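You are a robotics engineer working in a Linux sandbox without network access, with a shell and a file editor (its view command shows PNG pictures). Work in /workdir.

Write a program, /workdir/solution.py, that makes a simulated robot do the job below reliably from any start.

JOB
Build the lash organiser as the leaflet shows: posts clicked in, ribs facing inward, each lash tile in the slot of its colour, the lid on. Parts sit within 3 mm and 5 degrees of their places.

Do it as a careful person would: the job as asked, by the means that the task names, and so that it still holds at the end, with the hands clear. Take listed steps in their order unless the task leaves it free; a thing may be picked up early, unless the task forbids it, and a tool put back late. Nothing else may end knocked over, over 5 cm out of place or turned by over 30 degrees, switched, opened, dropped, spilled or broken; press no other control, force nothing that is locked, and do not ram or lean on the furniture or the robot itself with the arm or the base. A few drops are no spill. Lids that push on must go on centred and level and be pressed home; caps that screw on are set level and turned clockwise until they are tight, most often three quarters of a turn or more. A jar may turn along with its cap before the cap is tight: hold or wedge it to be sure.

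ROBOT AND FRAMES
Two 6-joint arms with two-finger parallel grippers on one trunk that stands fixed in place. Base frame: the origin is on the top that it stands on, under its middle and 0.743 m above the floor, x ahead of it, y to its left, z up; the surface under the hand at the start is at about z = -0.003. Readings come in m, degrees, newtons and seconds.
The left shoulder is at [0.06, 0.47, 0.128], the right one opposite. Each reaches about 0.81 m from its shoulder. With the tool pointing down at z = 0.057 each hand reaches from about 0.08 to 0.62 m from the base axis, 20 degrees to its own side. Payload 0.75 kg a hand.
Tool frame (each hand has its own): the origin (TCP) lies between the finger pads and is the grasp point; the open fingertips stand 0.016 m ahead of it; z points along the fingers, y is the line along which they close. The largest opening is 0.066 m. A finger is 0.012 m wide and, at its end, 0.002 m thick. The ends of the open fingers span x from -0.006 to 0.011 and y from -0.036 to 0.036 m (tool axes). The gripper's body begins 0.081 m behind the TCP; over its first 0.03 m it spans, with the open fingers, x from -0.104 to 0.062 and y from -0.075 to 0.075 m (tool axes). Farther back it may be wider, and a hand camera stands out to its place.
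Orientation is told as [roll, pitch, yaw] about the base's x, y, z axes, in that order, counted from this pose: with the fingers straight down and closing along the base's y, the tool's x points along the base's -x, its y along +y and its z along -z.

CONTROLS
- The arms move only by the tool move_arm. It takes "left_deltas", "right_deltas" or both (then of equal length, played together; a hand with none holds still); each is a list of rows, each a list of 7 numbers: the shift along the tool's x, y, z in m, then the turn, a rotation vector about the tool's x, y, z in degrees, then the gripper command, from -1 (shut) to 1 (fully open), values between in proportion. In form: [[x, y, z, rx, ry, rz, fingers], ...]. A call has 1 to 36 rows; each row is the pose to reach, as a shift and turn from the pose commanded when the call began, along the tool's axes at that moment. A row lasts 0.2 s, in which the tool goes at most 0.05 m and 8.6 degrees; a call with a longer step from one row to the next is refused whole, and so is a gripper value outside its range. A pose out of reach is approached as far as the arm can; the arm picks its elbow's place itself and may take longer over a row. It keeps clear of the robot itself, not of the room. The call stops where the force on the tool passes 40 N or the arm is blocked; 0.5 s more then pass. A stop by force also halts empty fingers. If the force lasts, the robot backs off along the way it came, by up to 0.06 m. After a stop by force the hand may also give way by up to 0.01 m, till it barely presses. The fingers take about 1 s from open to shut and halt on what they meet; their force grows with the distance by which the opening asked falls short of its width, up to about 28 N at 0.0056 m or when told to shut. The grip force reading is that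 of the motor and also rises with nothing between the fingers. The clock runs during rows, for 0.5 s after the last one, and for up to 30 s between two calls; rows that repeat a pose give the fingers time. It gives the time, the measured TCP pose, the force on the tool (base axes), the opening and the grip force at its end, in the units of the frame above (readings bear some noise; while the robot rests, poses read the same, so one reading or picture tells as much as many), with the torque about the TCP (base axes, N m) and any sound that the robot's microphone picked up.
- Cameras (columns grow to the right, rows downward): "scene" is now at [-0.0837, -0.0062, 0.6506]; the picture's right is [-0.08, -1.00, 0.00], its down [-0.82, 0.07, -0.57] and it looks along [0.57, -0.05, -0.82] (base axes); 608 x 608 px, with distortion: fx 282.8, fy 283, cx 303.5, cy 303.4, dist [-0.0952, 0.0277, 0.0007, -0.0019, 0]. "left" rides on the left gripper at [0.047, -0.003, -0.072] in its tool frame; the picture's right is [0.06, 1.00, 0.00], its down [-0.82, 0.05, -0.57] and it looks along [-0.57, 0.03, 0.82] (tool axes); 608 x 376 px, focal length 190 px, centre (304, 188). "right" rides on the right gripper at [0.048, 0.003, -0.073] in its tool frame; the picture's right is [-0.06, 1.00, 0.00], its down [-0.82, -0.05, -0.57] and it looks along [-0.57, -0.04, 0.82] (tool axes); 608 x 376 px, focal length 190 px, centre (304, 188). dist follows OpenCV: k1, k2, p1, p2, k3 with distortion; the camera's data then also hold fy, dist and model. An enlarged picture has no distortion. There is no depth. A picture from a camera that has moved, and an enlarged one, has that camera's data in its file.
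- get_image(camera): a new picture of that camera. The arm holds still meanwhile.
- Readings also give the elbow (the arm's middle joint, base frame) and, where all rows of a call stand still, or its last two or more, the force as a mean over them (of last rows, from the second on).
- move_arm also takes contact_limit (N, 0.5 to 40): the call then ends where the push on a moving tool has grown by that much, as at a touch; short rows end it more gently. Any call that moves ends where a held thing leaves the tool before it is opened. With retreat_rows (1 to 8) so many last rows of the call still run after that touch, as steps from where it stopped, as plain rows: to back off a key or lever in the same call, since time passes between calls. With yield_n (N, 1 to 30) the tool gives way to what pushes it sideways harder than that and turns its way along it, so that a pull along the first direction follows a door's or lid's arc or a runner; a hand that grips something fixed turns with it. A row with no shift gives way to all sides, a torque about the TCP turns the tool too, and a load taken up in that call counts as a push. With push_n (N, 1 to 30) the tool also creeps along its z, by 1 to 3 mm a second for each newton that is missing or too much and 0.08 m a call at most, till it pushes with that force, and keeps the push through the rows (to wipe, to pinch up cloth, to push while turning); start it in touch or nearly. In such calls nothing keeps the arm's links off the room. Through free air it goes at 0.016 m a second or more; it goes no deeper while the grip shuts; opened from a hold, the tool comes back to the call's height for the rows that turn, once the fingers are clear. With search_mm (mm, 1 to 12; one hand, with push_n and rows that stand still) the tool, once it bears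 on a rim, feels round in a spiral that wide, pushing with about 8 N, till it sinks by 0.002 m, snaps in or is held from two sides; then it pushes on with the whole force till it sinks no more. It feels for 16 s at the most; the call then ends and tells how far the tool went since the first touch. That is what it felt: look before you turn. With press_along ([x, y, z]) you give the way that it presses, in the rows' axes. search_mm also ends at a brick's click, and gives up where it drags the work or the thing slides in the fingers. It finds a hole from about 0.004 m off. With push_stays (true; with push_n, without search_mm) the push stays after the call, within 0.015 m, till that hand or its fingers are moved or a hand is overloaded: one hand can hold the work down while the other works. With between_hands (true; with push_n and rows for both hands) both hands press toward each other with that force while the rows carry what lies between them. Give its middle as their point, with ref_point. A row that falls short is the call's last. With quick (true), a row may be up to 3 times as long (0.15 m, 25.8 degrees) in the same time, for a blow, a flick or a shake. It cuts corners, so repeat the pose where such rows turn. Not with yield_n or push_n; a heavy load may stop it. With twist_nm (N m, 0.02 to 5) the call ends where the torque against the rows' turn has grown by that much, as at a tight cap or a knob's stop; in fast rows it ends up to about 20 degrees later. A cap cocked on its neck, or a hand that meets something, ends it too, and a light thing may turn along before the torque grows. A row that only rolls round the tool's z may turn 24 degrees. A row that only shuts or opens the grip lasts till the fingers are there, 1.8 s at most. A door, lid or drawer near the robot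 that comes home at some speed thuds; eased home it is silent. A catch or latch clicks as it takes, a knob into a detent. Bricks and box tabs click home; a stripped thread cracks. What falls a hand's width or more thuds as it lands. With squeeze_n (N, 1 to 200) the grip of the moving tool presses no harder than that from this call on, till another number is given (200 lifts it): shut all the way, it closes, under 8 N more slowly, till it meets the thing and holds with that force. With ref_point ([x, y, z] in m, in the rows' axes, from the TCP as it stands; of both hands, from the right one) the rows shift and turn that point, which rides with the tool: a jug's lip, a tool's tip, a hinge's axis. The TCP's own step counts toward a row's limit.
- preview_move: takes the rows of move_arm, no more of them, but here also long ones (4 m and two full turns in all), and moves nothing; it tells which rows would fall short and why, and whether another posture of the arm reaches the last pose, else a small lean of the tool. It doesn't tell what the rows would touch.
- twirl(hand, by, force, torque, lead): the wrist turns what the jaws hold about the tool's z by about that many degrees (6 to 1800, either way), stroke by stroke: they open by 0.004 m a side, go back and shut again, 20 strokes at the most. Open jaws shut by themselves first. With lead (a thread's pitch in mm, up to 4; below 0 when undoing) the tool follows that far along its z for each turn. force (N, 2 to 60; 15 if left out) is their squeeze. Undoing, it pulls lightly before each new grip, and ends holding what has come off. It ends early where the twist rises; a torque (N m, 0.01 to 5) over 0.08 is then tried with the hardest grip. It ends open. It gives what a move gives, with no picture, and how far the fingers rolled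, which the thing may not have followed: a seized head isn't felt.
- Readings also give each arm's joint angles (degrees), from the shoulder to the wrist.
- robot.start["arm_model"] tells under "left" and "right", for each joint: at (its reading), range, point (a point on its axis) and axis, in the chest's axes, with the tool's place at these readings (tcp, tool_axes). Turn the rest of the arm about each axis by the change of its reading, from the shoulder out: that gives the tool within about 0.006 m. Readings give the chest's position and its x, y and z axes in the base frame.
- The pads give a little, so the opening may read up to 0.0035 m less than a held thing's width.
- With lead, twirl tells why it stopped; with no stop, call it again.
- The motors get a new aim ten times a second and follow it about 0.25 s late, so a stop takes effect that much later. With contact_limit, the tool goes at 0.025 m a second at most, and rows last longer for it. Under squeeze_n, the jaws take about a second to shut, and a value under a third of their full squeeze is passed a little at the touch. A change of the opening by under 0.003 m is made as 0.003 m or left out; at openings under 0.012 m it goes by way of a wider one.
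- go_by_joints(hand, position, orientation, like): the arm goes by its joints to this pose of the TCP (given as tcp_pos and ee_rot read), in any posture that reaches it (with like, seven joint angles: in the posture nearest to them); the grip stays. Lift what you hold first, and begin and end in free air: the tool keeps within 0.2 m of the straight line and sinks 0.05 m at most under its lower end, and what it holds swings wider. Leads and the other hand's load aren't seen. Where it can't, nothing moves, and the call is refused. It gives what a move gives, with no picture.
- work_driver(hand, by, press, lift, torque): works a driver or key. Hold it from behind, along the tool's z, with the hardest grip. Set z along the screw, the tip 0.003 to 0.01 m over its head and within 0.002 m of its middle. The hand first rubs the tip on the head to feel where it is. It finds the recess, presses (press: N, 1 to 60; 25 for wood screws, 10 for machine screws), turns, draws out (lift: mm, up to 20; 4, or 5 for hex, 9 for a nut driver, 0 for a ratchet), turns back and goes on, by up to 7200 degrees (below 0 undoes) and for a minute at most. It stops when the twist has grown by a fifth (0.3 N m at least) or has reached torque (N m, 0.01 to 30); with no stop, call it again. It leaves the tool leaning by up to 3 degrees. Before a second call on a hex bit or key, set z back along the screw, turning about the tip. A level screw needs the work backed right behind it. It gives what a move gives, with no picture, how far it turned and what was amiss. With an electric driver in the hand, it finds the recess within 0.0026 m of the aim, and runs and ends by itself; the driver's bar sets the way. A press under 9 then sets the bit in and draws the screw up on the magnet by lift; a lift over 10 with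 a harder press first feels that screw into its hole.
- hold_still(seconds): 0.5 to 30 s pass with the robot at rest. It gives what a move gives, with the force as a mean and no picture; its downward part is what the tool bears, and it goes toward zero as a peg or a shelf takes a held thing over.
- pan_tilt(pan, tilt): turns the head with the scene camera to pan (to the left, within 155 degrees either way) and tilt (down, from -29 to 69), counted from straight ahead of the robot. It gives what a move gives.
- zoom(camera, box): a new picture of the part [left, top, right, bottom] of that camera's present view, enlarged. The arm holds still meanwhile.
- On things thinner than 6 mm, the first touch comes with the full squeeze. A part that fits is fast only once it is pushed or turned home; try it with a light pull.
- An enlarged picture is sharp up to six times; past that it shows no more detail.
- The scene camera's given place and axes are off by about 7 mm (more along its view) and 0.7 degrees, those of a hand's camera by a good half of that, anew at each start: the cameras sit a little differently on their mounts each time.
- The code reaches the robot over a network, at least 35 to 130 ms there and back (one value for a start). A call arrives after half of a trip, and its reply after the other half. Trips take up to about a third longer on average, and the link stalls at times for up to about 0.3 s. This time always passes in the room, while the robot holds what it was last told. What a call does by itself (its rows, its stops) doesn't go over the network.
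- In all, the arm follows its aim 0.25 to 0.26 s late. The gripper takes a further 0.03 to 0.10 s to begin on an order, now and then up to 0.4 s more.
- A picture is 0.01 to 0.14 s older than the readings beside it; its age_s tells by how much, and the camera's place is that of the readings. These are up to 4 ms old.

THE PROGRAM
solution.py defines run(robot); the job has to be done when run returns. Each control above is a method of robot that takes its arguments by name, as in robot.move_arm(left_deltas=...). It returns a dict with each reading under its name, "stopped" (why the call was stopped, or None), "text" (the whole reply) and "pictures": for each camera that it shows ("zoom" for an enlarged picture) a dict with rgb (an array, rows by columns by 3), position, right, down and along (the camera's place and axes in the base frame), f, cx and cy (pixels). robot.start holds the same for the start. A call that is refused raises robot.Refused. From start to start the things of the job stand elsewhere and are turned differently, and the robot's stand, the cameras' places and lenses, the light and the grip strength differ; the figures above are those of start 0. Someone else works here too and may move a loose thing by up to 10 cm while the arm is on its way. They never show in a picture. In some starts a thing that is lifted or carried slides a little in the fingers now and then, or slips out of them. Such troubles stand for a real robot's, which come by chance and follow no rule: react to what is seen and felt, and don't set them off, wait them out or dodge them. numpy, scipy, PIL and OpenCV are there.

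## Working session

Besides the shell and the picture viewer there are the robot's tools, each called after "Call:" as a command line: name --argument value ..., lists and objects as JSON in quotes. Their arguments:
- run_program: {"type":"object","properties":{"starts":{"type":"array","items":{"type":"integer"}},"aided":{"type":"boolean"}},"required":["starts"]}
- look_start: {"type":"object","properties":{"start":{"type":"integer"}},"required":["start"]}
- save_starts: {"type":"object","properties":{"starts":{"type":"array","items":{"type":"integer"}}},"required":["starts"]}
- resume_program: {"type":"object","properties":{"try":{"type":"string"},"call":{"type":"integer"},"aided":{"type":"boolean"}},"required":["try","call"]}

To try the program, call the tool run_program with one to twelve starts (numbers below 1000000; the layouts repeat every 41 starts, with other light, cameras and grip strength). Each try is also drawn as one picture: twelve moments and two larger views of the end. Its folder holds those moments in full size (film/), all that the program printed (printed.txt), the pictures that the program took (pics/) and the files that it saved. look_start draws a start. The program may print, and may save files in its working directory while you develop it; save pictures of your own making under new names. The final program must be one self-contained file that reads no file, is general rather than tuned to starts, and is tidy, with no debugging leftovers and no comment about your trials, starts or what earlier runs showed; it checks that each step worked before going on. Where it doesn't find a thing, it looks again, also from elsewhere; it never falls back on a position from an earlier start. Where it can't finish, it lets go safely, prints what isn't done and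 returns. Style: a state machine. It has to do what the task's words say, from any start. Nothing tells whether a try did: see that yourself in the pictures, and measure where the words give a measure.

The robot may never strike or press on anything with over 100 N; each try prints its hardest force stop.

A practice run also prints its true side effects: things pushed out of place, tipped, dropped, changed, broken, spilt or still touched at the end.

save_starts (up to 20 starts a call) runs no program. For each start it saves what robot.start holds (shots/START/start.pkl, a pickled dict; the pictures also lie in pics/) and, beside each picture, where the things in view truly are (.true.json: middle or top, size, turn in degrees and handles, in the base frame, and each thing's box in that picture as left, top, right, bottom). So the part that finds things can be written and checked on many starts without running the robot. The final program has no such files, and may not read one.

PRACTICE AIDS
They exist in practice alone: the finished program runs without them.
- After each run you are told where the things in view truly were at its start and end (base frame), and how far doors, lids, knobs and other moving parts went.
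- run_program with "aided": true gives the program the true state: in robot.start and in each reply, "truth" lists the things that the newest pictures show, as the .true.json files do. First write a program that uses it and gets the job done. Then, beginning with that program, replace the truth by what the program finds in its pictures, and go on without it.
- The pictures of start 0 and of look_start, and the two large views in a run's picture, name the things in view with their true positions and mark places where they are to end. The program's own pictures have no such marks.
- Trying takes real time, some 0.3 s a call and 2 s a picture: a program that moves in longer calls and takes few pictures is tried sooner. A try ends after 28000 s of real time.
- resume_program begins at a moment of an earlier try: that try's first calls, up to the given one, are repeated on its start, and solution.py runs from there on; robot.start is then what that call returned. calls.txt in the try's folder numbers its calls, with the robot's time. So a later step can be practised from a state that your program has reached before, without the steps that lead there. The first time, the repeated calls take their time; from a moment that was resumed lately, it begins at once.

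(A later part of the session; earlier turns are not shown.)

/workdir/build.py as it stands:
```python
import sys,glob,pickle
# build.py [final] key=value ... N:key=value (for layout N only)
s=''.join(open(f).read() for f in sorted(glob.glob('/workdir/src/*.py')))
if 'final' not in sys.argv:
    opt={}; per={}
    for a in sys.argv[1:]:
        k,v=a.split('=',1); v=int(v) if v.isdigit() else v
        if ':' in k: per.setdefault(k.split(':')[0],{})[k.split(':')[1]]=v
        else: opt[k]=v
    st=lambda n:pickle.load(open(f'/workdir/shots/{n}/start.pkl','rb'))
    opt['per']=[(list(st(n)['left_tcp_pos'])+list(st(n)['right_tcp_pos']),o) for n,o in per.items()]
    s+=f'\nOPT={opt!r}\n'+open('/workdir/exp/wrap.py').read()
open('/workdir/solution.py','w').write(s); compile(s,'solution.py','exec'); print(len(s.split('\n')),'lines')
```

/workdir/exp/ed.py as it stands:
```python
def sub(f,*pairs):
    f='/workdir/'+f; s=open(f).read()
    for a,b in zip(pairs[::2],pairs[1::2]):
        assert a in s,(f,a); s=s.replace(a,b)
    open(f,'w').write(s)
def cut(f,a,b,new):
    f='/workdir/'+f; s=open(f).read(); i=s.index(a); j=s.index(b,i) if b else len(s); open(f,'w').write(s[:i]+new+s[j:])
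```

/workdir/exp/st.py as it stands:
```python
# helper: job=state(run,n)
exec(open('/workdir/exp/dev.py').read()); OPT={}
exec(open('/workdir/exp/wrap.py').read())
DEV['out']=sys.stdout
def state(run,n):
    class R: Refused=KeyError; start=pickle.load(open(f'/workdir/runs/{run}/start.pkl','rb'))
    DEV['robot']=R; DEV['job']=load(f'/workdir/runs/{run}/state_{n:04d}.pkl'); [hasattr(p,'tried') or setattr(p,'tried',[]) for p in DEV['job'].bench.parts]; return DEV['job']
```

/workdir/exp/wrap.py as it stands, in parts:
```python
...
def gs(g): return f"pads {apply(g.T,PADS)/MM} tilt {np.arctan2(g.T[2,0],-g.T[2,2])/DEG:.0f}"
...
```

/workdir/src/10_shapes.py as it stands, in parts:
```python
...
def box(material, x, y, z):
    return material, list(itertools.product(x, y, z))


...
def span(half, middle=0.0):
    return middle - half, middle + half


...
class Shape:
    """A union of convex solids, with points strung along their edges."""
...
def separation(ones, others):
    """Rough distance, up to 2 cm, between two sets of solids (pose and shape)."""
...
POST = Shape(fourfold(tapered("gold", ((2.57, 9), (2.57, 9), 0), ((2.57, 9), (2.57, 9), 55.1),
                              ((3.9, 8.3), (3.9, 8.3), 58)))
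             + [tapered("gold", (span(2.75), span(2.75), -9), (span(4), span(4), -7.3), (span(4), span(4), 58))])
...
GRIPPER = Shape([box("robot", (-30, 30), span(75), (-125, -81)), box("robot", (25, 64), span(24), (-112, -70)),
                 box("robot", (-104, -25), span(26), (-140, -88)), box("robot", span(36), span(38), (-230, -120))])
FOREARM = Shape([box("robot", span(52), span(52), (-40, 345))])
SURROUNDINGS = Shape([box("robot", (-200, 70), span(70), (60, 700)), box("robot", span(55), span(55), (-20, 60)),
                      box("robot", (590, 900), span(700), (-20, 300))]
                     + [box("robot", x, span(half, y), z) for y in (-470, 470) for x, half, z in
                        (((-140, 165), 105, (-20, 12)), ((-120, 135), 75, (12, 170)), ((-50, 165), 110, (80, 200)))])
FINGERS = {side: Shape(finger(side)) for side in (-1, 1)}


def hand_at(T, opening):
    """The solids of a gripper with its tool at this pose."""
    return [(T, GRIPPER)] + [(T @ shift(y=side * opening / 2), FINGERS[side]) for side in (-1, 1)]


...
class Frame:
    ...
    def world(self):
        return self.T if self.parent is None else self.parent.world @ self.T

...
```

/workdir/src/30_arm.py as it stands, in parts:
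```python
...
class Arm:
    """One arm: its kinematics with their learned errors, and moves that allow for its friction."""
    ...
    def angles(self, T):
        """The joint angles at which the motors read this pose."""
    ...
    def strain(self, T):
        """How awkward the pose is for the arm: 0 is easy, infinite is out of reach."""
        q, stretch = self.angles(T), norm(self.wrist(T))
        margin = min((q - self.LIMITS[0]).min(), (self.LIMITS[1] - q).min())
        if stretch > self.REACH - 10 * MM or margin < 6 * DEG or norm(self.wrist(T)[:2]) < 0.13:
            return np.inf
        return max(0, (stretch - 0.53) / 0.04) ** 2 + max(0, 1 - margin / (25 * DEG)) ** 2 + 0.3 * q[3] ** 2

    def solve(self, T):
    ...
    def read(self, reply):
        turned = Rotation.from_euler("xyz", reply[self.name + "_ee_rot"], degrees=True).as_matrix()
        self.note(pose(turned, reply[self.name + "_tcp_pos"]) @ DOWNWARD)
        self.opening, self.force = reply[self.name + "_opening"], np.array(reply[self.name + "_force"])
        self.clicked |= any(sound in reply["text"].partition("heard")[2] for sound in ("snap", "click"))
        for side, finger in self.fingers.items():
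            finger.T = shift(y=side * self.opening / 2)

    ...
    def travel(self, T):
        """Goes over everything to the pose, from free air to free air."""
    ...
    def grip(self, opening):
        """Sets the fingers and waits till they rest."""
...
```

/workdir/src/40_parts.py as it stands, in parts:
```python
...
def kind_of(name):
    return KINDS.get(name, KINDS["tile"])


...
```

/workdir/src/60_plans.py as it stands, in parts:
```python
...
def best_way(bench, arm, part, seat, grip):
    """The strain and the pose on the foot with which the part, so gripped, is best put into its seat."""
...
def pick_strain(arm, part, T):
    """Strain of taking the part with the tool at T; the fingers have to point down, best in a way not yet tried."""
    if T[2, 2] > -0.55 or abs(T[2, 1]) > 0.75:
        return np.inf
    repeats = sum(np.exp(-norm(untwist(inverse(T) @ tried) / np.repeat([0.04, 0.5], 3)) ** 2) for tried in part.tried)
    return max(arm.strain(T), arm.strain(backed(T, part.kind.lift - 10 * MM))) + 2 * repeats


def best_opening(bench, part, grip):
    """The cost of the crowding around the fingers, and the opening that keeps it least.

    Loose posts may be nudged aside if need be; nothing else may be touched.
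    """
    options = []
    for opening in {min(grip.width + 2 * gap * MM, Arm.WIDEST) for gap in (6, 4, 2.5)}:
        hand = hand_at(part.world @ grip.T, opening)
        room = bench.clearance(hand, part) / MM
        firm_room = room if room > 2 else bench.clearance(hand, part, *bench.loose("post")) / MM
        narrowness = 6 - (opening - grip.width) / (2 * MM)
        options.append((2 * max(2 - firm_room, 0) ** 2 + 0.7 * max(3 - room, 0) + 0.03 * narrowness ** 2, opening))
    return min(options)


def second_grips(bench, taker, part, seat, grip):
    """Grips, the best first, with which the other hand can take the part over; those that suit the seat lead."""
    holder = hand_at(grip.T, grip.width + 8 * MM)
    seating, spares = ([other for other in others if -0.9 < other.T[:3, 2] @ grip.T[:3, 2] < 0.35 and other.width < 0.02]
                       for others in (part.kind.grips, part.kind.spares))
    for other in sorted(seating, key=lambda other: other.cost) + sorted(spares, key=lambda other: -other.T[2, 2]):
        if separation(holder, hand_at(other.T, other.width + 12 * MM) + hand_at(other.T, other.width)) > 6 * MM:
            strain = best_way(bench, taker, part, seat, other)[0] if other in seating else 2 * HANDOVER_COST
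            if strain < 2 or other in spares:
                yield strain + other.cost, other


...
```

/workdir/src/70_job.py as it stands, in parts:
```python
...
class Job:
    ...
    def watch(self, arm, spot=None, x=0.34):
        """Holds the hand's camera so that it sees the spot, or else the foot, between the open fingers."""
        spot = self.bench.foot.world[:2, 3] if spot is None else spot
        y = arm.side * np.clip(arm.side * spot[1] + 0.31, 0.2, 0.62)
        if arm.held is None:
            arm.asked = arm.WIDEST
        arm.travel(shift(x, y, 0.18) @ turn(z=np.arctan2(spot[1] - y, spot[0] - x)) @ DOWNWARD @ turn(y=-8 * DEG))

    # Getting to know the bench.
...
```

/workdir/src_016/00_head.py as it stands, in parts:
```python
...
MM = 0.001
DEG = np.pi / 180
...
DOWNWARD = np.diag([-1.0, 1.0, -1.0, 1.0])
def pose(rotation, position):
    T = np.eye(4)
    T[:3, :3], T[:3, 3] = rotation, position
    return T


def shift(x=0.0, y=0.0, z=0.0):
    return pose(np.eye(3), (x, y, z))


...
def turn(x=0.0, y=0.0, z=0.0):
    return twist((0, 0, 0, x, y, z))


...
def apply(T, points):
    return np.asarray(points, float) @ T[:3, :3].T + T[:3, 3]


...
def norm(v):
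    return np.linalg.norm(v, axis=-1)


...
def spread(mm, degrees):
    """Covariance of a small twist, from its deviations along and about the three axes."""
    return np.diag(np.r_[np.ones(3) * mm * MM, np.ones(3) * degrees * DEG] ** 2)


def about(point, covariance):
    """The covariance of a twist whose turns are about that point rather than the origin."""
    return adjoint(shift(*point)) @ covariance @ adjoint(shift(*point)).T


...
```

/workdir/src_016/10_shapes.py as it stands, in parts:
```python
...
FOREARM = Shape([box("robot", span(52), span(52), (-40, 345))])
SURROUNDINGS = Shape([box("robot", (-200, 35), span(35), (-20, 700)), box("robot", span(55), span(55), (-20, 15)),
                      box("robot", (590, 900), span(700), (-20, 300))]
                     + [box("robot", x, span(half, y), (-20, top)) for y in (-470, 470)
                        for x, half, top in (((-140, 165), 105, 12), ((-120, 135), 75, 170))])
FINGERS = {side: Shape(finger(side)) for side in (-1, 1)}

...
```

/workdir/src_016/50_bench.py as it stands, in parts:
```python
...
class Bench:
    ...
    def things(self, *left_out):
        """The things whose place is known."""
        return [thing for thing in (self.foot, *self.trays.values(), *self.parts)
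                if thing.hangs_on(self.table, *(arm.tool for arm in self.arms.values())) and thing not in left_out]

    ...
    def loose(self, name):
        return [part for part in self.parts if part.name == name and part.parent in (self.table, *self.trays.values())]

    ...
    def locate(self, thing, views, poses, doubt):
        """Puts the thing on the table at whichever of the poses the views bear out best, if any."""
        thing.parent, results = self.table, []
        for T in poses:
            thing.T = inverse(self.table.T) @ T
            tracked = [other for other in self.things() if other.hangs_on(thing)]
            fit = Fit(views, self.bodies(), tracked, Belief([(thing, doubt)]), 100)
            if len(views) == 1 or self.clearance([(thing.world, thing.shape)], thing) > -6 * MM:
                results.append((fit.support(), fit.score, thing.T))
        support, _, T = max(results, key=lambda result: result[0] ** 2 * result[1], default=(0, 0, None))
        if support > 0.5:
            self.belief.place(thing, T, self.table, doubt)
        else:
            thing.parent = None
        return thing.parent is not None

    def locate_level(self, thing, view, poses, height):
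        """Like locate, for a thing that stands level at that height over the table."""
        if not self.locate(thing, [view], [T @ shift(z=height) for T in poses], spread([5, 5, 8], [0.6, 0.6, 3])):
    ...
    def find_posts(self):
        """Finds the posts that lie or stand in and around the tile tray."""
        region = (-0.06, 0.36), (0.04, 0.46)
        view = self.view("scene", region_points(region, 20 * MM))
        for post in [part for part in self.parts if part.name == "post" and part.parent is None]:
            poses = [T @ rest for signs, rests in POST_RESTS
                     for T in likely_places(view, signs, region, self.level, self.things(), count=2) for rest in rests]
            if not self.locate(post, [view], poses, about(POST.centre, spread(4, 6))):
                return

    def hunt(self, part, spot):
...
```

View /workdir/v/a.jpg

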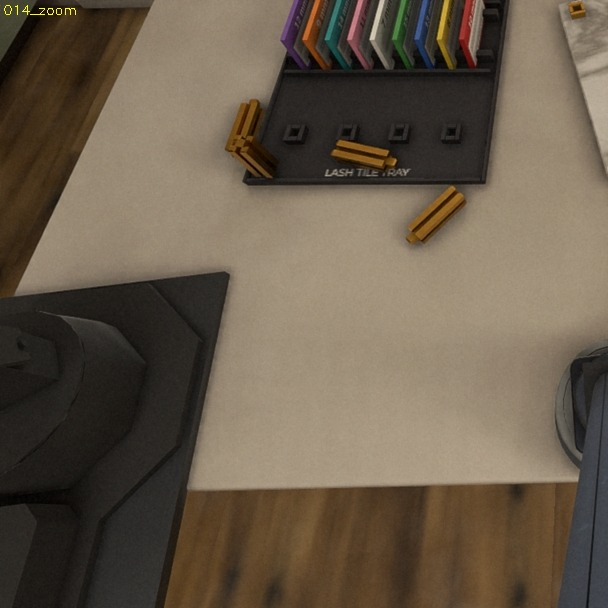

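```bash
cd /workdir && cat > exp/opt.py <<'EOF'
# opt.py RUN N : lists the grips for the next part
exec(open('/workdir/exp/st.py').read())
j=state(sys.argv[1],int(sys.argv[2])); b=j.bench; seat=[s for s in b.seats if s.part is None][0]
for part in b.loose(seat.name):
    part.kind=kind_of(part.name); print(part.name,apply(part.world,part.shape.centre)/MM,part.world[:3,2],'level',b.level/MM); L=[]
    for arm in b.arms.values():
      for g in part.kind.grips+part.kind.spares:
        T=part.world@g.T; s=pick_strain(arm,part,T)
        if s<9:
            c,op=best_opening(b,part,g); h=hand_at(T,op)
            d=min([(separation(h,[(t.world,t.shape)]),t.name) for t in b.things(part)]+[(separation(h,[(np.eye(4),SURROUNDINGS)]),'surr')])
            L.append((s+c+g.cost,f"{arm.name} {gs(g)} q {np.round(arm.angles(T)/DEG)} strain {s:.1f} crowd {c:.1f} op {op/MM:.0f} {d[0]/MM:.1f} {d[1]} seat {best_way(b,arm,part,seat,g)[0]:.1f}"))
    for c,l in sorted(L)[:int(sys.argv[3]) if len(sys.argv)>3 else 6]: print('  ',l)
EOF
python3 exp/opt.py 018_start51 167; python3 exp/opt.py 018_start60 226;  python3 exp/opt.py 018_start44 370; ./lg 018_start44 0 402 'fit|poise|dip|^.[0-9]*. (carry|enter|push_down|release|inspect) $|seen|press|SOUND'
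```

```text
post [118.54 347.49   1.94] [-0.92 -0.38  0.01] level -6.849893916009017
   left pads [ 0.  0. 49.] tilt -37 q [-120.   12.  146.   29.   71.   17.] strain 0.3 crowd 624.6 op 30 -15.5 surr seat 0.1
   left pads [ 0.  0. 42.] tilt -37 q [-119.   12.  147.   30.   70.   17.] strain 0.3 crowd 700.7 op 30 -16.5 surr seat 0.1
   left pads [ 0.  0. 14.] tilt 135 q [-18.   7. 148. -28.  67. -20.] strain 0.3 crowd 823.1 op 30 -18.1 surr seat inf
   left pads [-5.66  0.    8.34] tilt 135 q [-17.   6. 147. -27.  69. -21.] strain 0.3 crowd 826.4 op 30 -18.1 surr seat inf
   left pads [ 0.  0. 24.] tilt 135 q [-19.   6. 149. -29.  67. -21.] strain 0.4 crowd 850.7 op 30 -18.4 surr seat inf
   left pads [-5.66  0.   18.34] tilt 135 q [-18.   5. 148. -28.  68. -21.] strain 0.4 crowd 898.0 op 30 -19.0 surr seat inf
post [200.41 394.23  -0.53] [ 0.03 -1.    0.04] level -8.368364811931418
   left pads [-5.66  0.   29.66] tilt -45 q [-57.  10. 138.  21.  72.  18.] strain 0.1 crowd 12.3 op 30 -0.2 tile tray seat 0.1
   left pads [-5.66  0.   19.66] tilt -45 q [-55.   9. 139.  22.  71.  19.] strain 0.1 crowd 15.7 op 30 -0.6 tile tray seat 0.1
   left pads [-5.66  0.   51.66] tilt -45 q [-59.  12. 134.  19.  74.  18.] strain 0.0 crowd 20.2 op 30 -0.9 tile tray seat 0.1
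   left pads [-5.66  0.   51.66] tilt 45 q [ -58.   11.  134.   19.   75. -162.] strain 0.5 crowd 20.4 op 30 -1.0 tile tray seat 0.1
   left pads [ 0.  0. 49.] tilt -52 q [-56.   8. 137.  18.  68.  20.] strain 0.0 crowd 32.8 op 23 -1.8 tile tray seat 0.2
   left pads [ 0.  0. 49.] tilt -60 q [-53.   2. 141.  16.  62.  24.] strain 0.1 crowd 32.3 op 23 -1.8 tile tray seat 0.3
end panel [ 257.81 -410.71   18.38] [-0.  0.  1.] level -9.070768223583565
   right pads [ 0.  0. 27.] tilt -20 q [ 34.  -8. 142. -20.  58. 133.] strain 0.1 crowd 0.0 op 16 10.2 panel tray seat inf
   right pads [ 0.  0. 27.] tilt -20 q [  -3.  -14.  148.   26.   51. -114.] strain 0.3 crowd 0.0 op 16 10.0 panel tray seat inf
   right pads [ 0.  0. 27.] tilt -10 q [ 25. -12. 144. -12.  52. 119.] strain 0.2 crowd 0.0 op 16 11.3 panel tray seat inf
   right pads [ 0.  0. 27.] tilt -30 q [ 40.  -2. 140. -26.  64. 143.] strain 0.1 crowd 0.0 op 16 10.2 panel tray seat inf
   right pads [-31.   0.  31.] tilt 0 q [ 26. -14. 144.  -0.  50. -68.] strain 0.1 crowd 0.0 op 16 13.9 surr seat inf
   right pads [-31.   0.  31.] tilt 0 q [ 24. -14. 144.  -0.  50. 110.] strain 0.1 crowd 0.0 op 16 14.3 surr seat inf
[0] begin 
[2] survey 
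[9] take_stock 
[12] calibrate 
[32] search 
[32] choose done 0 foot [270.9 -54.3 6.6] -26.5 t=98 cpu=7
[32] drag 
[41] grip 17.1 
[59] choose done 0 foot [233.4 -49.2 7.5] -12.5 t=157 cpu=9
[59] pick post at [154.0 334.3 6.1] axis [0.0 -0.0 1. ] left pads [0. 0. 42.] tilt -52 open 30 q [-98. 2. 143. 34. 80. -152.]
[69] grip 17.1 [-0.1 -0.0 -0.6]
[96] settled post [0.0 -0.2 0.1 -0.1 0.0 -0.1]
[96] choose done 1 foot [233.9 -49.3 7.0] -12.3 t=245 cpu=12
[96] pick post at [152.5 204.0 4.5] axis [-0.8 -0.5 -0.1 ] left pads [0. 0. 14.] tilt -90 open 30 q [-78. 4. 130. 7. 49. 63.]
[105] grip 17.1 [0.6 1.4 0.1 ]
[106] hand_over 
[121] grip 17.1 [-17.0 -123.7 154.6 -53.7 35.4 31.3 ]
[124] carry after handover pads [0. 0. 42.] tilt -52
[145] settled post [-0.3 -0.0 0.2 -0.0 0.0 0.2]
[145] choose done 2 foot [234.8 -51.0 6.1 ] -11.7 t=381 cpu=17
[145] pick post at [16.6 244.2 -2.2] axis [0.8 0.4 0.0] left pads [0. 0. 14.] tilt 90 open 30 q [-98. -6. 144. -1. 44. 54.]
[156] grip 17.1 [0.4 0.4 -0.7]
[157] hand_over 
[174] grip 17.1 [-147.7 167.0 156.8 -44.6 47.5 8.5]
[178] carry after handover pads [0. 0. 42.] tilt -52
[199] settled post [-0.1 -0.0 0.2 0.1 0.1 -0.3]
[199] choose done 3 foot [233.9 -49.0 6.6 ] -12.4 t=575 cpu=19
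[199] pick post at [79.0 110.2 -0.2] axis [-0.3 0.9 -0.0] left pads [0. 0. 49.] tilt -52 open 30 q [-104. -1. 153. 103. 21. 45.]
[210] grip 17.1 [-1.8 -1.9 0.9]
[230] settled post [0.1 -0.1 0.1 -0.0 -0.1 0.2]
[230] choose done 4 foot [233.9 -48.8 6.6] -12.4 t=673 cpu=21
[230] pick side panel at [294.2 -350.5 -3.2] axis [-0. 0. 1.] right pads [10. 2.2 24. ] tilt -20 open 20 q [38. 3. 130. -19. 60. 136.]
[241] grip 7.3 [-0.8 -0.1 0.7]
[263] back_out 
[295] settled side panel [-0.0 -0.5 -0.3 -0.1 -0.1 0.0]
[295] choose done 5 foot [234.1 -48.9 6.9] -12.4 t=824 cpu=26
[295] pick side panel at [338.2 -347.5 -3.1 ] axis [-0.0 -0. 1. ] right pads [10. 2.2 24. ] tilt -20 open 20 q [34. 8. 122. -20. 61. 132.]
[304] grip 7.3 [-0.0 0.2 -0.0]
[333] settled side panel [0.0 0.1 0.1 0.3 0. -0.3]
[333] choose done 6 foot [234.0 -48.8 7.0] -12.4 t=917 cpu=30
[333] pick end panel at [250.6 -294.6 -2.7] axis [0.0 0. 1. ] right pads [0. 0. 27.] tilt -10 open 16 q [48. -1. 132. -8. 57. 139.]
[341] grip 2.8 [-0.5 -1.2 1.4]
[370] settled end panel [-0.4 -0.0 -0.2 -0.5 0.1 -0.0]
[370] choose done 7 foot [234.0 -49. 7.0] -12.4 t=1010 cpu=34
[370] pick end panel at [257.8 -410.7 -2.6] axis [-0. 0. 1.] right pads [0. 0. 27.] tilt -30 open 16 q [40. -2. 140. -26. 64. 143.]
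[380] grip 2.8 [-0.4 0.1 0.7]
[381] hand_over 
[397] grip 3.2 [-86.5 178.9 159.7 -29.1 99.6 -15.0]
[401] carry after handover pads [-31. 0. 11.] tilt 180
[401] hand_over 
```

```bash
cd /workdir && python3 - <<'EOF'
exec(open('/workdir/exp/ed.py').read())
cut('src/10_shapes.py','SURROUNDINGS =','FINGERS =','''SURROUNDINGS = Shape([box("robot", (-200, 35), span(35), (-20, 700)), box("robot", span(55), span(55), (-20, 15)),
                      box("robot", (590, 900), span(700), (-20, 300))]
                     + [box("robot", x, span(half, y), (-20, top)) for y in (-470, 470)
                        for x, half, top in (((-140, 165), 105, 12), ((-120, 135), 75, 170))])
''')
sub('src/30_arm.py','''        return max(0, (stretch - 0.53) / 0.04) ** 2 + max(0, 1 - margin / (25 * DEG)) ** 2 + 0.3 * q[3] ** 2
''','''        off_base = norm((apply(T, (0, 0, -0.1)) - self.shoulder)[:2])
        excess = (stretch - 0.53) / 0.04, 1 - margin / (25 * DEG), (0.2 - off_base) / 0.02
        return np.sum(np.maximum(excess, 0) ** 2) + 0.3 * q[3] ** 2
''')
EOF
python3 exp/opt.py 018_start51 167 8; python3 exp/opt.py 018_start44 370 2; ./lg 018_start54 290 412 'fit|survey|search|recover'; ./lg 018_start47 395 462 'fit|survey|search|recover'
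```

```text
post [118.54 347.49   1.94] [-0.92 -0.38  0.01] level -6.849893916009017
   left pads [ 0.  0. 49.] tilt -44 q [-117.    6.  148.   28.   67.   21.] strain 2.5 crowd 0.6 op 30 6.9 surr seat 0.2
   left pads [ 0.  0. 42.] tilt -44 q [-116.    6.  149.   29.   66.   21.] strain 3.1 crowd 0.7 op 30 4.3 surr seat 0.2
   left pads [ 0.  0. 49.] tilt -52 q [-113.   -1.  151.   26.   63.   27.] strain 3.5 crowd 0.6 op 30 5.2 surr seat 0.4
   left pads [ 0.  0. 42.] tilt -52 q [-112.   -1.  152.   27.   62.   27.] strain 4.2 crowd 0.6 op 30 2.6 surr seat 0.3
   left pads [-5.66  0.   51.66] tilt -45 q [-117.    4.  148.   27.   68.   22.] strain 2.3 crowd 0.0 op 30 8.8 surr seat 0.2
   left pads [ 0.  0. 46.] tilt -45 q [-116.    5.  149.   28.   66.   22.] strain 2.9 crowd 0.7 op 30 5.7 surr seat 0.2
   left pads [-5.66  0.   51.66] tilt 45 q [-117.    3.  148.   27.   69. -157.] strain 2.7 crowd 0.0 op 30 8.6 surr seat 0.3
   left pads [ 0.  0. 33.] tilt -44 q [-115.    5.  151.   30.   66.   21.] strain 4.0 crowd 0.9 op 26 2.8 surr seat 0.1
end panel [ 257.81 -410.71   18.38] [-0.  0.  1.] level -9.070768223583565
   right pads [ 0.  0. 27.] tilt -20 q [ 34.  -8. 142. -20.  58. 133.] strain 0.1 crowd 0.0 op 16 10.2 panel tray seat 1.3
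   right pads [ 0.  0. 27.] tilt -20 q [  -3.  -14.  148.   26.   51. -114.] strain 0.3 crowd 0.0 op 16 10.0 panel tray seat 1.3
[290] press False calls 3 [-0. 0.4 0.3 -0.2 -0.0 0.0] F [[1.8, 1.1, 4.5], [2.5, 4.5, 4.5], [7.7, 8.6, 8.1], [3.6, 2.4, 0.1]]
[293] seen [-0.1 0.2 0.5 -0.3 0.4 0.1] inhand [0.2 -0.1 -0.7 0.3 0.8 -0.1] open 2.8
[293] release 
[295] inspect 
[298] settled end panel [-0.0 0.0 0.3 -0.3 -0.0 0.1]
[298] choose done 7 foot [311.6 -97.0 13.5] 24.6 t=815 cpu=35
[298] pick end panel at [231.4 -440.9 3.6 ] axis [0. 0. 1.] right pads [-31. 0. 11.] tilt 45 open 16 q [48. 11. 135. -26. 74. -20.]
[303] poise calls 1 above 7.0 [3.3 3.7 6.6]
[304] dip [0.2 0.4 0.6] F [-2.3 -1.7 1.9]
[306] grip 11.6 [-0.1 0.2 0.4]
[306] SETBACK Setback('the fingers did not get hold')
[322] HUNT end panel True [0.2 -0.4] [231.5 -441.1 24.4] up [-0. -0. 1.] {'([0.2, -0.4, 0.0], -95.0, 0)', '([0.4, -0.0, 0.0], 114.0, 0)'}
[322] choose done 7 foot [311.5 -97.1 13.6] 24.6 t=881 cpu=44
[322] pick end panel at [231.5 -441.0 3.4] axis [0. -0. 1.] right pads [-31. 0. 11.] tilt 45 open 16 q [48. 11. 135. -26. 74. -20.]
[329] poise calls 1 above 6.5 [2.6 2.7 6.9]
[330] dip [0.4 0.1 1.0] F [-0.6 -1. 1.8]
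[332] grip 11.6 [-0. 0.0 1.0]
[332] SETBACK Setback('the fingers did not get hold')
[348] HUNT end panel True [0.2 -0.4] [231.7 -441. 24.5] up [-0. 0. 1.] {'([0.2, -0.4, 0.0], -95.0, 0)', '([0.4, -0.0, 0.0], 114.0, 0)'}
[348] choose done 7 foot [311.6 -97.1 13.4] 24.6 t=954 cpu=53
[348] pick end panel at [231.7 -440.9 3.5] axis [-0. -0. 1.] right pads [-31. 0. 11.] tilt 45 open 16 q [48. 11. 135. -26. 74. -20.]
[355] poise calls 1 above 7.3 [3.0 3.5 7.2]
[356] dip [0.1 0.1 1.1] F [-1.6 -2.4 1.3]
[358] grip 11.6 [-0.3 -0.1 0.9 ]
[358] SETBACK Setback('the fingers did not get hold')
[374] HUNT end panel True [0.2 -0.4] [231.7 -441.6 24.5] up [0. 0. 1.] {'([0.2, -0.4, 0.0], -95.0, 0)', '([0.4, -0.0, 0.0], 114.0, 0)'}
[374] choose done 7 foot [311.4 -97.0 13.5] 24.6 t=1031 cpu=63
[374] pick end panel at [231.7 -441.6 3.5] axis [-0. 0. 1.] right pads [-31. 0. 11.] tilt 45 open 16 q [48. 11. 135. -26. 74. -20.]
[381] poise calls 1 above 7.0 [2.6 3.0 7.3 ]
[382] dip [0.0 0.0 1.6] F [-2.8 -2.8 1.4]
[384] grip 11.6 [-0.1 0.0 1.6 ]
[384] SETBACK Setback('the fingers did not get hold')
[400] HUNT end panel True [0.2 -0.4] [231.7 -441.4 24.4] up [0. 0. 1.] {'([0.4, -0.0, 0.0], 114.0, 0)', '([0.2, -0.4, 0.0], -95.0, 0)'}
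[400] choose done 7 foot [311.6 -97.1 13.5] 24.6 t=1109 cpu=72
[400] pick end panel at [231.7 -441.4 3.4] axis [0. -0. 1.] right pads [31. 0. 11.] tilt 45 open 16 q [48. 11. 135. -26. 74. -20.]
[407] poise calls 1 above 5.7 [3. 2.2 6.2 ]
[409] dip [2.4 1.1 3.8] F [-3.8 3.3 14.5]
[411] grip 3.1 [1.4 1.2 4.3]
[412] carry 
[412] hand_over 
[396] settled end panel [-0.6 -0.1 0.0 -0.8 -0.0 0.2]
[396] choose done 7 foot [294.0 -43.7 14.3] -176.1 t=1115 cpu=41
[396] pick end panel at [213.3 -411.7 5.0] axis [0. 0. 1.] right pads [-31. 0. 11.] tilt 45 open 16 q [57. 11. 134. -23. 76. -18.]
[404] poise calls 4 above 6.0 [3.1 3.0 6.1]
[405] dip [1.7 0.7 0.5] F [-1.6 0.2 4. ]
[407] grip 11.8 [1.0 0.6 0.2]
[407] SETBACK Setback('the fingers did not get hold')
[423] HUNT end panel True [0.2 -0.4] [215.0 -412.1 25.0] up [-0. 0. 1.] {'([0.3, -0.0, 0.0], 94.0, 0)', '([0.2, -0.4, 0.0], -91.0, 0)'}
[423] choose done 7 foot [294.1 -43.7 14.2] -176.0 t=1177 cpu=48
[423] pick end panel at [215.0 -412.1 4.0] axis [-0. -0. 1.] right pads [-31. 0. 11.] tilt 45 open 16 q [57. 12. 134. -23. 76. -18.]
[430] poise calls 1 above 7.1 [2.9 3.7 7.2]
[431] dip [-0.1 -0.3 0.8] F [-2.6 -3.7 2.5]
[433] grip 11.8 [-0.3 -0.3 0.9]
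[433] SETBACK Setback('the fingers did not get hold')
[449] HUNT end panel True [0.2 -0.4] [215.0 -412.3 24.9] up [-0. 0. 1.] {'([0.3, -0.0, 0.0], 94.0, 0)', '([0.2, -0.4, 0.0], -91.0, 0)'}
[449] choose done 7 foot [294.1 -43.8 14.1] -176.0 t=1243 cpu=54
[449] pick end panel at [215.1 -412.3 3.9] axis [-0. -0. 1.] right pads [-31. 0. 31.] tilt -45 open 16 q [56. 7. 134. -23. 80. 160.]
[456] poise calls 1 above 7.0 [2.5 3.5 6.5]
[457] dip [0.0 -0.0 -0.2] F [-4.3 -4.5 0.9]
[459] grip 2.9 [0.0 -0.1 -0.2]
[460] carry 
[460] hand_over 
```

```bash
cd /workdir && python3 - <<'EOF'
exec(open('/workdir/exp/st.py').read())
j=state('018_start51',167); b=j.bench
for arm in b.arms.values():
  for x in (0.26,0.34,0.4):
    print(arm.name,x)
    for y in (0.2,0.3,0.4,0.5,0.62):
        print('  ',y,[(h,int(arm.angles(T)[5]/DEG),round(float(arm.strain(T)),1)) for h in (30,60,90,110,130,150) for T in [shift(x,y*arm.side,0.18)@turn(z=-arm.side*h*DEG)@DOWNWARD@turn(y=-8*DEG)]])
  break
EOF
```

```text
left 0.26
   0.2 [(30, -26, 0.0), (60, 7, 0.0), (90, 40, 0.0), (110, 62, 0.0), (130, 82, 0.0), (150, 102, 0.0)]
   0.3 [(30, -11, 0.0), (60, 22, 0.0), (90, 56, 0.0), (110, 77, 0.0), (130, 97, 0.0), (150, 116, 0.0)]
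   0.4 [(30, 12, 0.0), (60, 47, 0.0), (90, 79, 0.0), (110, 99, 0.0), (130, 118, 0.0), (150, 136, 0.0)]
   0.5 [(30, 44, 0.2), (60, 77, 0.0), (90, 107, 0.0), (110, 125, 0.0), (130, 143, 0.0), (150, 161, 0.4)]
   0.62 [(30, 74, 0.0), (60, 104, 0.0), (90, 132, 0.0), (110, 150, 0.1), (130, 168, inf), (150, -173, inf)]
left 0.34
   0.2 [(30, -15, 0.0), (60, 17, 0.0), (90, 50, 0.0), (110, 71, 0.0), (130, 91, 0.0), (150, 110, 0.0)]
   0.3 [(30, -1, 0.0), (60, 32, 0.0), (90, 64, 0.0), (110, 85, 0.0), (130, 104, 0.0), (150, 123, 0.0)]
   0.4 [(30, 18, 0.0), (60, 51, 0.0), (90, 83, 0.0), (110, 102, 0.0), (130, 121, 0.0), (150, 140, 0.0)]
   0.5 [(30, 40, 0.0), (60, 73, 0.0), (90, 103, 0.0), (110, 122, 0.0), (130, 140, 0.0), (150, 158, 0.3)]
   0.62 [(30, 64, 0.0), (60, 94, 0.0), (90, 123, 0.0), (110, 141, 0.0), (130, 160, 0.4), (150, 178, inf)]
left 0.4
   0.2 [(30, -9, 0.0), (60, 23, 0.0), (90, 55, 0.0), (110, 75, 0.0), (130, 95, 0.0), (150, 115, 0.0)]
   0.3 [(30, 3, 0.0), (60, 36, 0.0), (90, 68, 0.0), (110, 88, 0.0), (130, 108, 0.0), (150, 127, 0.0)]
   0.4 [(30, 20, 0.0), (60, 53, 0.0), (90, 84, 0.0), (110, 104, 0.0), (130, 123, 0.0), (150, 141, 0.0)]
   0.5 [(30, 39, 0.0), (60, 70, 0.0), (90, 100, 0.0), (110, 120, 0.0), (130, 138, 0.0), (150, 157, 0.2)]
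   0.62 [(30, 58, 0.0), (60, 89, 0.0), (90, 118, 0.0), (110, 137, 0.0), (130, 155, 0.2), (150, 174, inf)]
```

```bash
cd /workdir && python3 - <<'EOF'
exec(open('/workdir/exp/ed.py').read())
sub('src/70_job.py','''        arm.travel(shift(x, y, 0.18) @ turn(z=np.arctan2(spot[1] - y, spot[0] - x)) @ DOWNWARD @ turn(y=-8 * DEG))
''','''        heading = np.clip(np.arctan2(spot[1] - y, spot[0] - x), -118 * DEG, 118 * DEG)
        arm.travel(shift(x, y, 0.18) @ turn(z=heading) @ DOWNWARD @ turn(y=-8 * DEG))
''')
sub('src/60_plans.py','''    options = []
    for opening in {min(grip.width + 2 * gap * MM, Arm.WIDEST) for gap in (6, 4, 2.5)}:
        hand = hand_at(part.world @ grip.T, opening)
''','''    options = []
    for opening in {min(grip.width + 2 * gap * MM, Arm.WIDEST) for gap in (6, 4, 2.5)}:
        hand = hand_at(part.world @ grip.T, opening, grip.width)
''','hand_at(other.T, other.width + 12 * MM) + hand_at(other.T, other.width)','hand_at(other.T, other.width + 12 * MM, other.width)')
sub('src/10_shapes.py','''def hand_at(T, opening):
    """The solids of a gripper with its tool at this pose."""
    return [(T, GRIPPER)] + [(T @ shift(y=side * opening / 2), FINGERS[side]) for side in (-1, 1)]
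''','''def hand_at(T, *openings):
    """The solids of a gripper with its tool at this pose and its fingers at these openings."""
    return [(T, GRIPPER)] + [(T @ shift(y=side * opening / 2), FINGERS[side])
                             for opening in openings for side in (-1, 1)]
''')
sub('src/50_bench.py','''        region = (-0.06, 0.36), (0.04, 0.46)
''','''        region = (-0.03, 0.38), (0.04, 0.46)
''','''self.things(), count=2) for rest in rests]
            if not self.locate(post, [view], poses, about(POST.centre, spread(4, 6))):
                return
''','''self.things(), count=3) for rest in rests]
            post.T = self.trays["left"].world @ shift(-0.1)
            self.locate(post, [view], poses, about(POST.centre, spread(4, 6)))
''','''        thing.parent, results = self.table, []
''','''        last_seen, thing.parent, results = thing.world, self.table, []
''','''        else:
            thing.parent = None
        return thing.parent is not None

    def locate_level''','''        else:
            thing.T, thing.parent = last_seen, None
        return thing.parent is not None

    def locate_level''')
EOF
./lg 018_start60 226 300 'survey|search|recover|fit'; ./lg 018_start44 241 270 'fit'
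```

```text
[226] settled post [-0.1 0.0 0.0 -0.1 0.0 -0.1]
[226] choose done 3 foot [309.3 -12.0 7.9 ] -173.3 t=636 cpu=23
[226] SETBACK Setback('there is no way to take the post')
[234] choose done 3 foot [309.4 -11.6 7.7 ] -173.4 t=663 cpu=26
[234] pick post at [200.7 417.3 -0.3 ] axis [0.0 -1. 0.0] left pads [-5.6 0. 19.6] tilt -45 open 30 q [-56. 9. 139. 22. 71. 18.]
[241] poise calls 1 above 7.3 [3.2 -5.2 6.7]
[242] dip [0.4 -0.7 0.3] F [-3. 3.8 4.1]
[244] grip 20.8 [1.7 -0.4 1.1]
[244] SETBACK Setback('the fingers did not get hold')
[260] HUNT post True [0.2 0.4] [200.1 392.2 0.5] up [1. 0.0 -0. ] {'([0.2, 0.3, 0.0], 91.0, 90)'}
[260] choose done 3 foot [309.4 -11.6 7.4 ] -173.4 t=732 cpu=31
[260] pick post at [199.6 416.7 0.5] axis [0.0 -1. -0. ] left pads [5.6 0. 29.6] tilt 45 open 30 q [-58. 10. 138. 22. 74. -163.]
[268] poise calls 1 above 7.8 [3.3 -5.2 7.3]
[269] dip [0.3 -0.4 1.2] F [-2.7 3. 2.1]
[271] grip 17.6 [1.4 1.0 4.2]
[272] carry 
[277] seen [2.3 1.3 31.3 -0.2 -0.4 -1.6] inhand [2.3 0.3 1.2 -1.1 0.6 1.6] open 17.6
[277] enter 
[279] poise calls 1 above 5.0 [0.5 -0.9 14. -0.3 -0.3 0.0]
[281] dip [-1.1 -1.0 6.9 0.3 0.6 0.3] F [-4.7 6.7 5. ]
[281] push_down 
[290] press False calls 9 [3.0 0.9 -7.8 1.1 -0.8 0.4] F [[-4.7, 6.7, 5.0], [2.9, -4.2, 7.6], [-1.1, 2.4, 11.7], [-1.7, 4.8, 15.3], [1.6, -2.7, 13.5], [2.5, -2.2, 17.9], [
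[293] seen [0.4 0.1 1.3 0.5 5.7 0.4] inhand [7.8 0.1 -5.4 -0.9 7.3 2.0] open 17.0
[293] back_out 
[294] carry 
[298] seen [-0.5 0.2 30.0 0.1 -1.3 0.2] inhand [7.9 0.1 -5.2 -0.9 6.0 1.8] open 17.0
[298] enter 
[241] grip 7.3 [-0.8 -0.1 0.7]
[242] carry 
[247] seen [1.0 1.1 91.1 0.4 -0.3 -0.1] inhand [-0.2 -0.0 0.8 -0.2 0.0 0.1] open 7.3
[247] enter 
[255] poise calls 7 above 14.6 [-2.6 -1.7 75.7 -1.2 2.8 -0.0]
[257] dip [-2.1 -0.3 58.8 0.5 2.3 0.0] F [-5.6 -9.6 1.4]
[259] dip [0.2 1.0 49.9 1.6 1.3 0.0] F [-3.4 -6.8 0.6]
[263] seen [-1.0 1.7 51.1 1.9 4.3 -0.5] inhand [-0.2 -0.0 0.9 -0.2 3.1 0.7] open 7.3
[263] back_out 
[264] carry 
[268] seen [0.3 2.2 89.5 0.0 -0.2 0.0] inhand [0.0 -0.1 0.7 -0.0 3.1 0.6 ] open 7.3
[268] enter 
```

```bash
cd /workdir && python3 build.py calls=1500
```

```text
2002 lines
```

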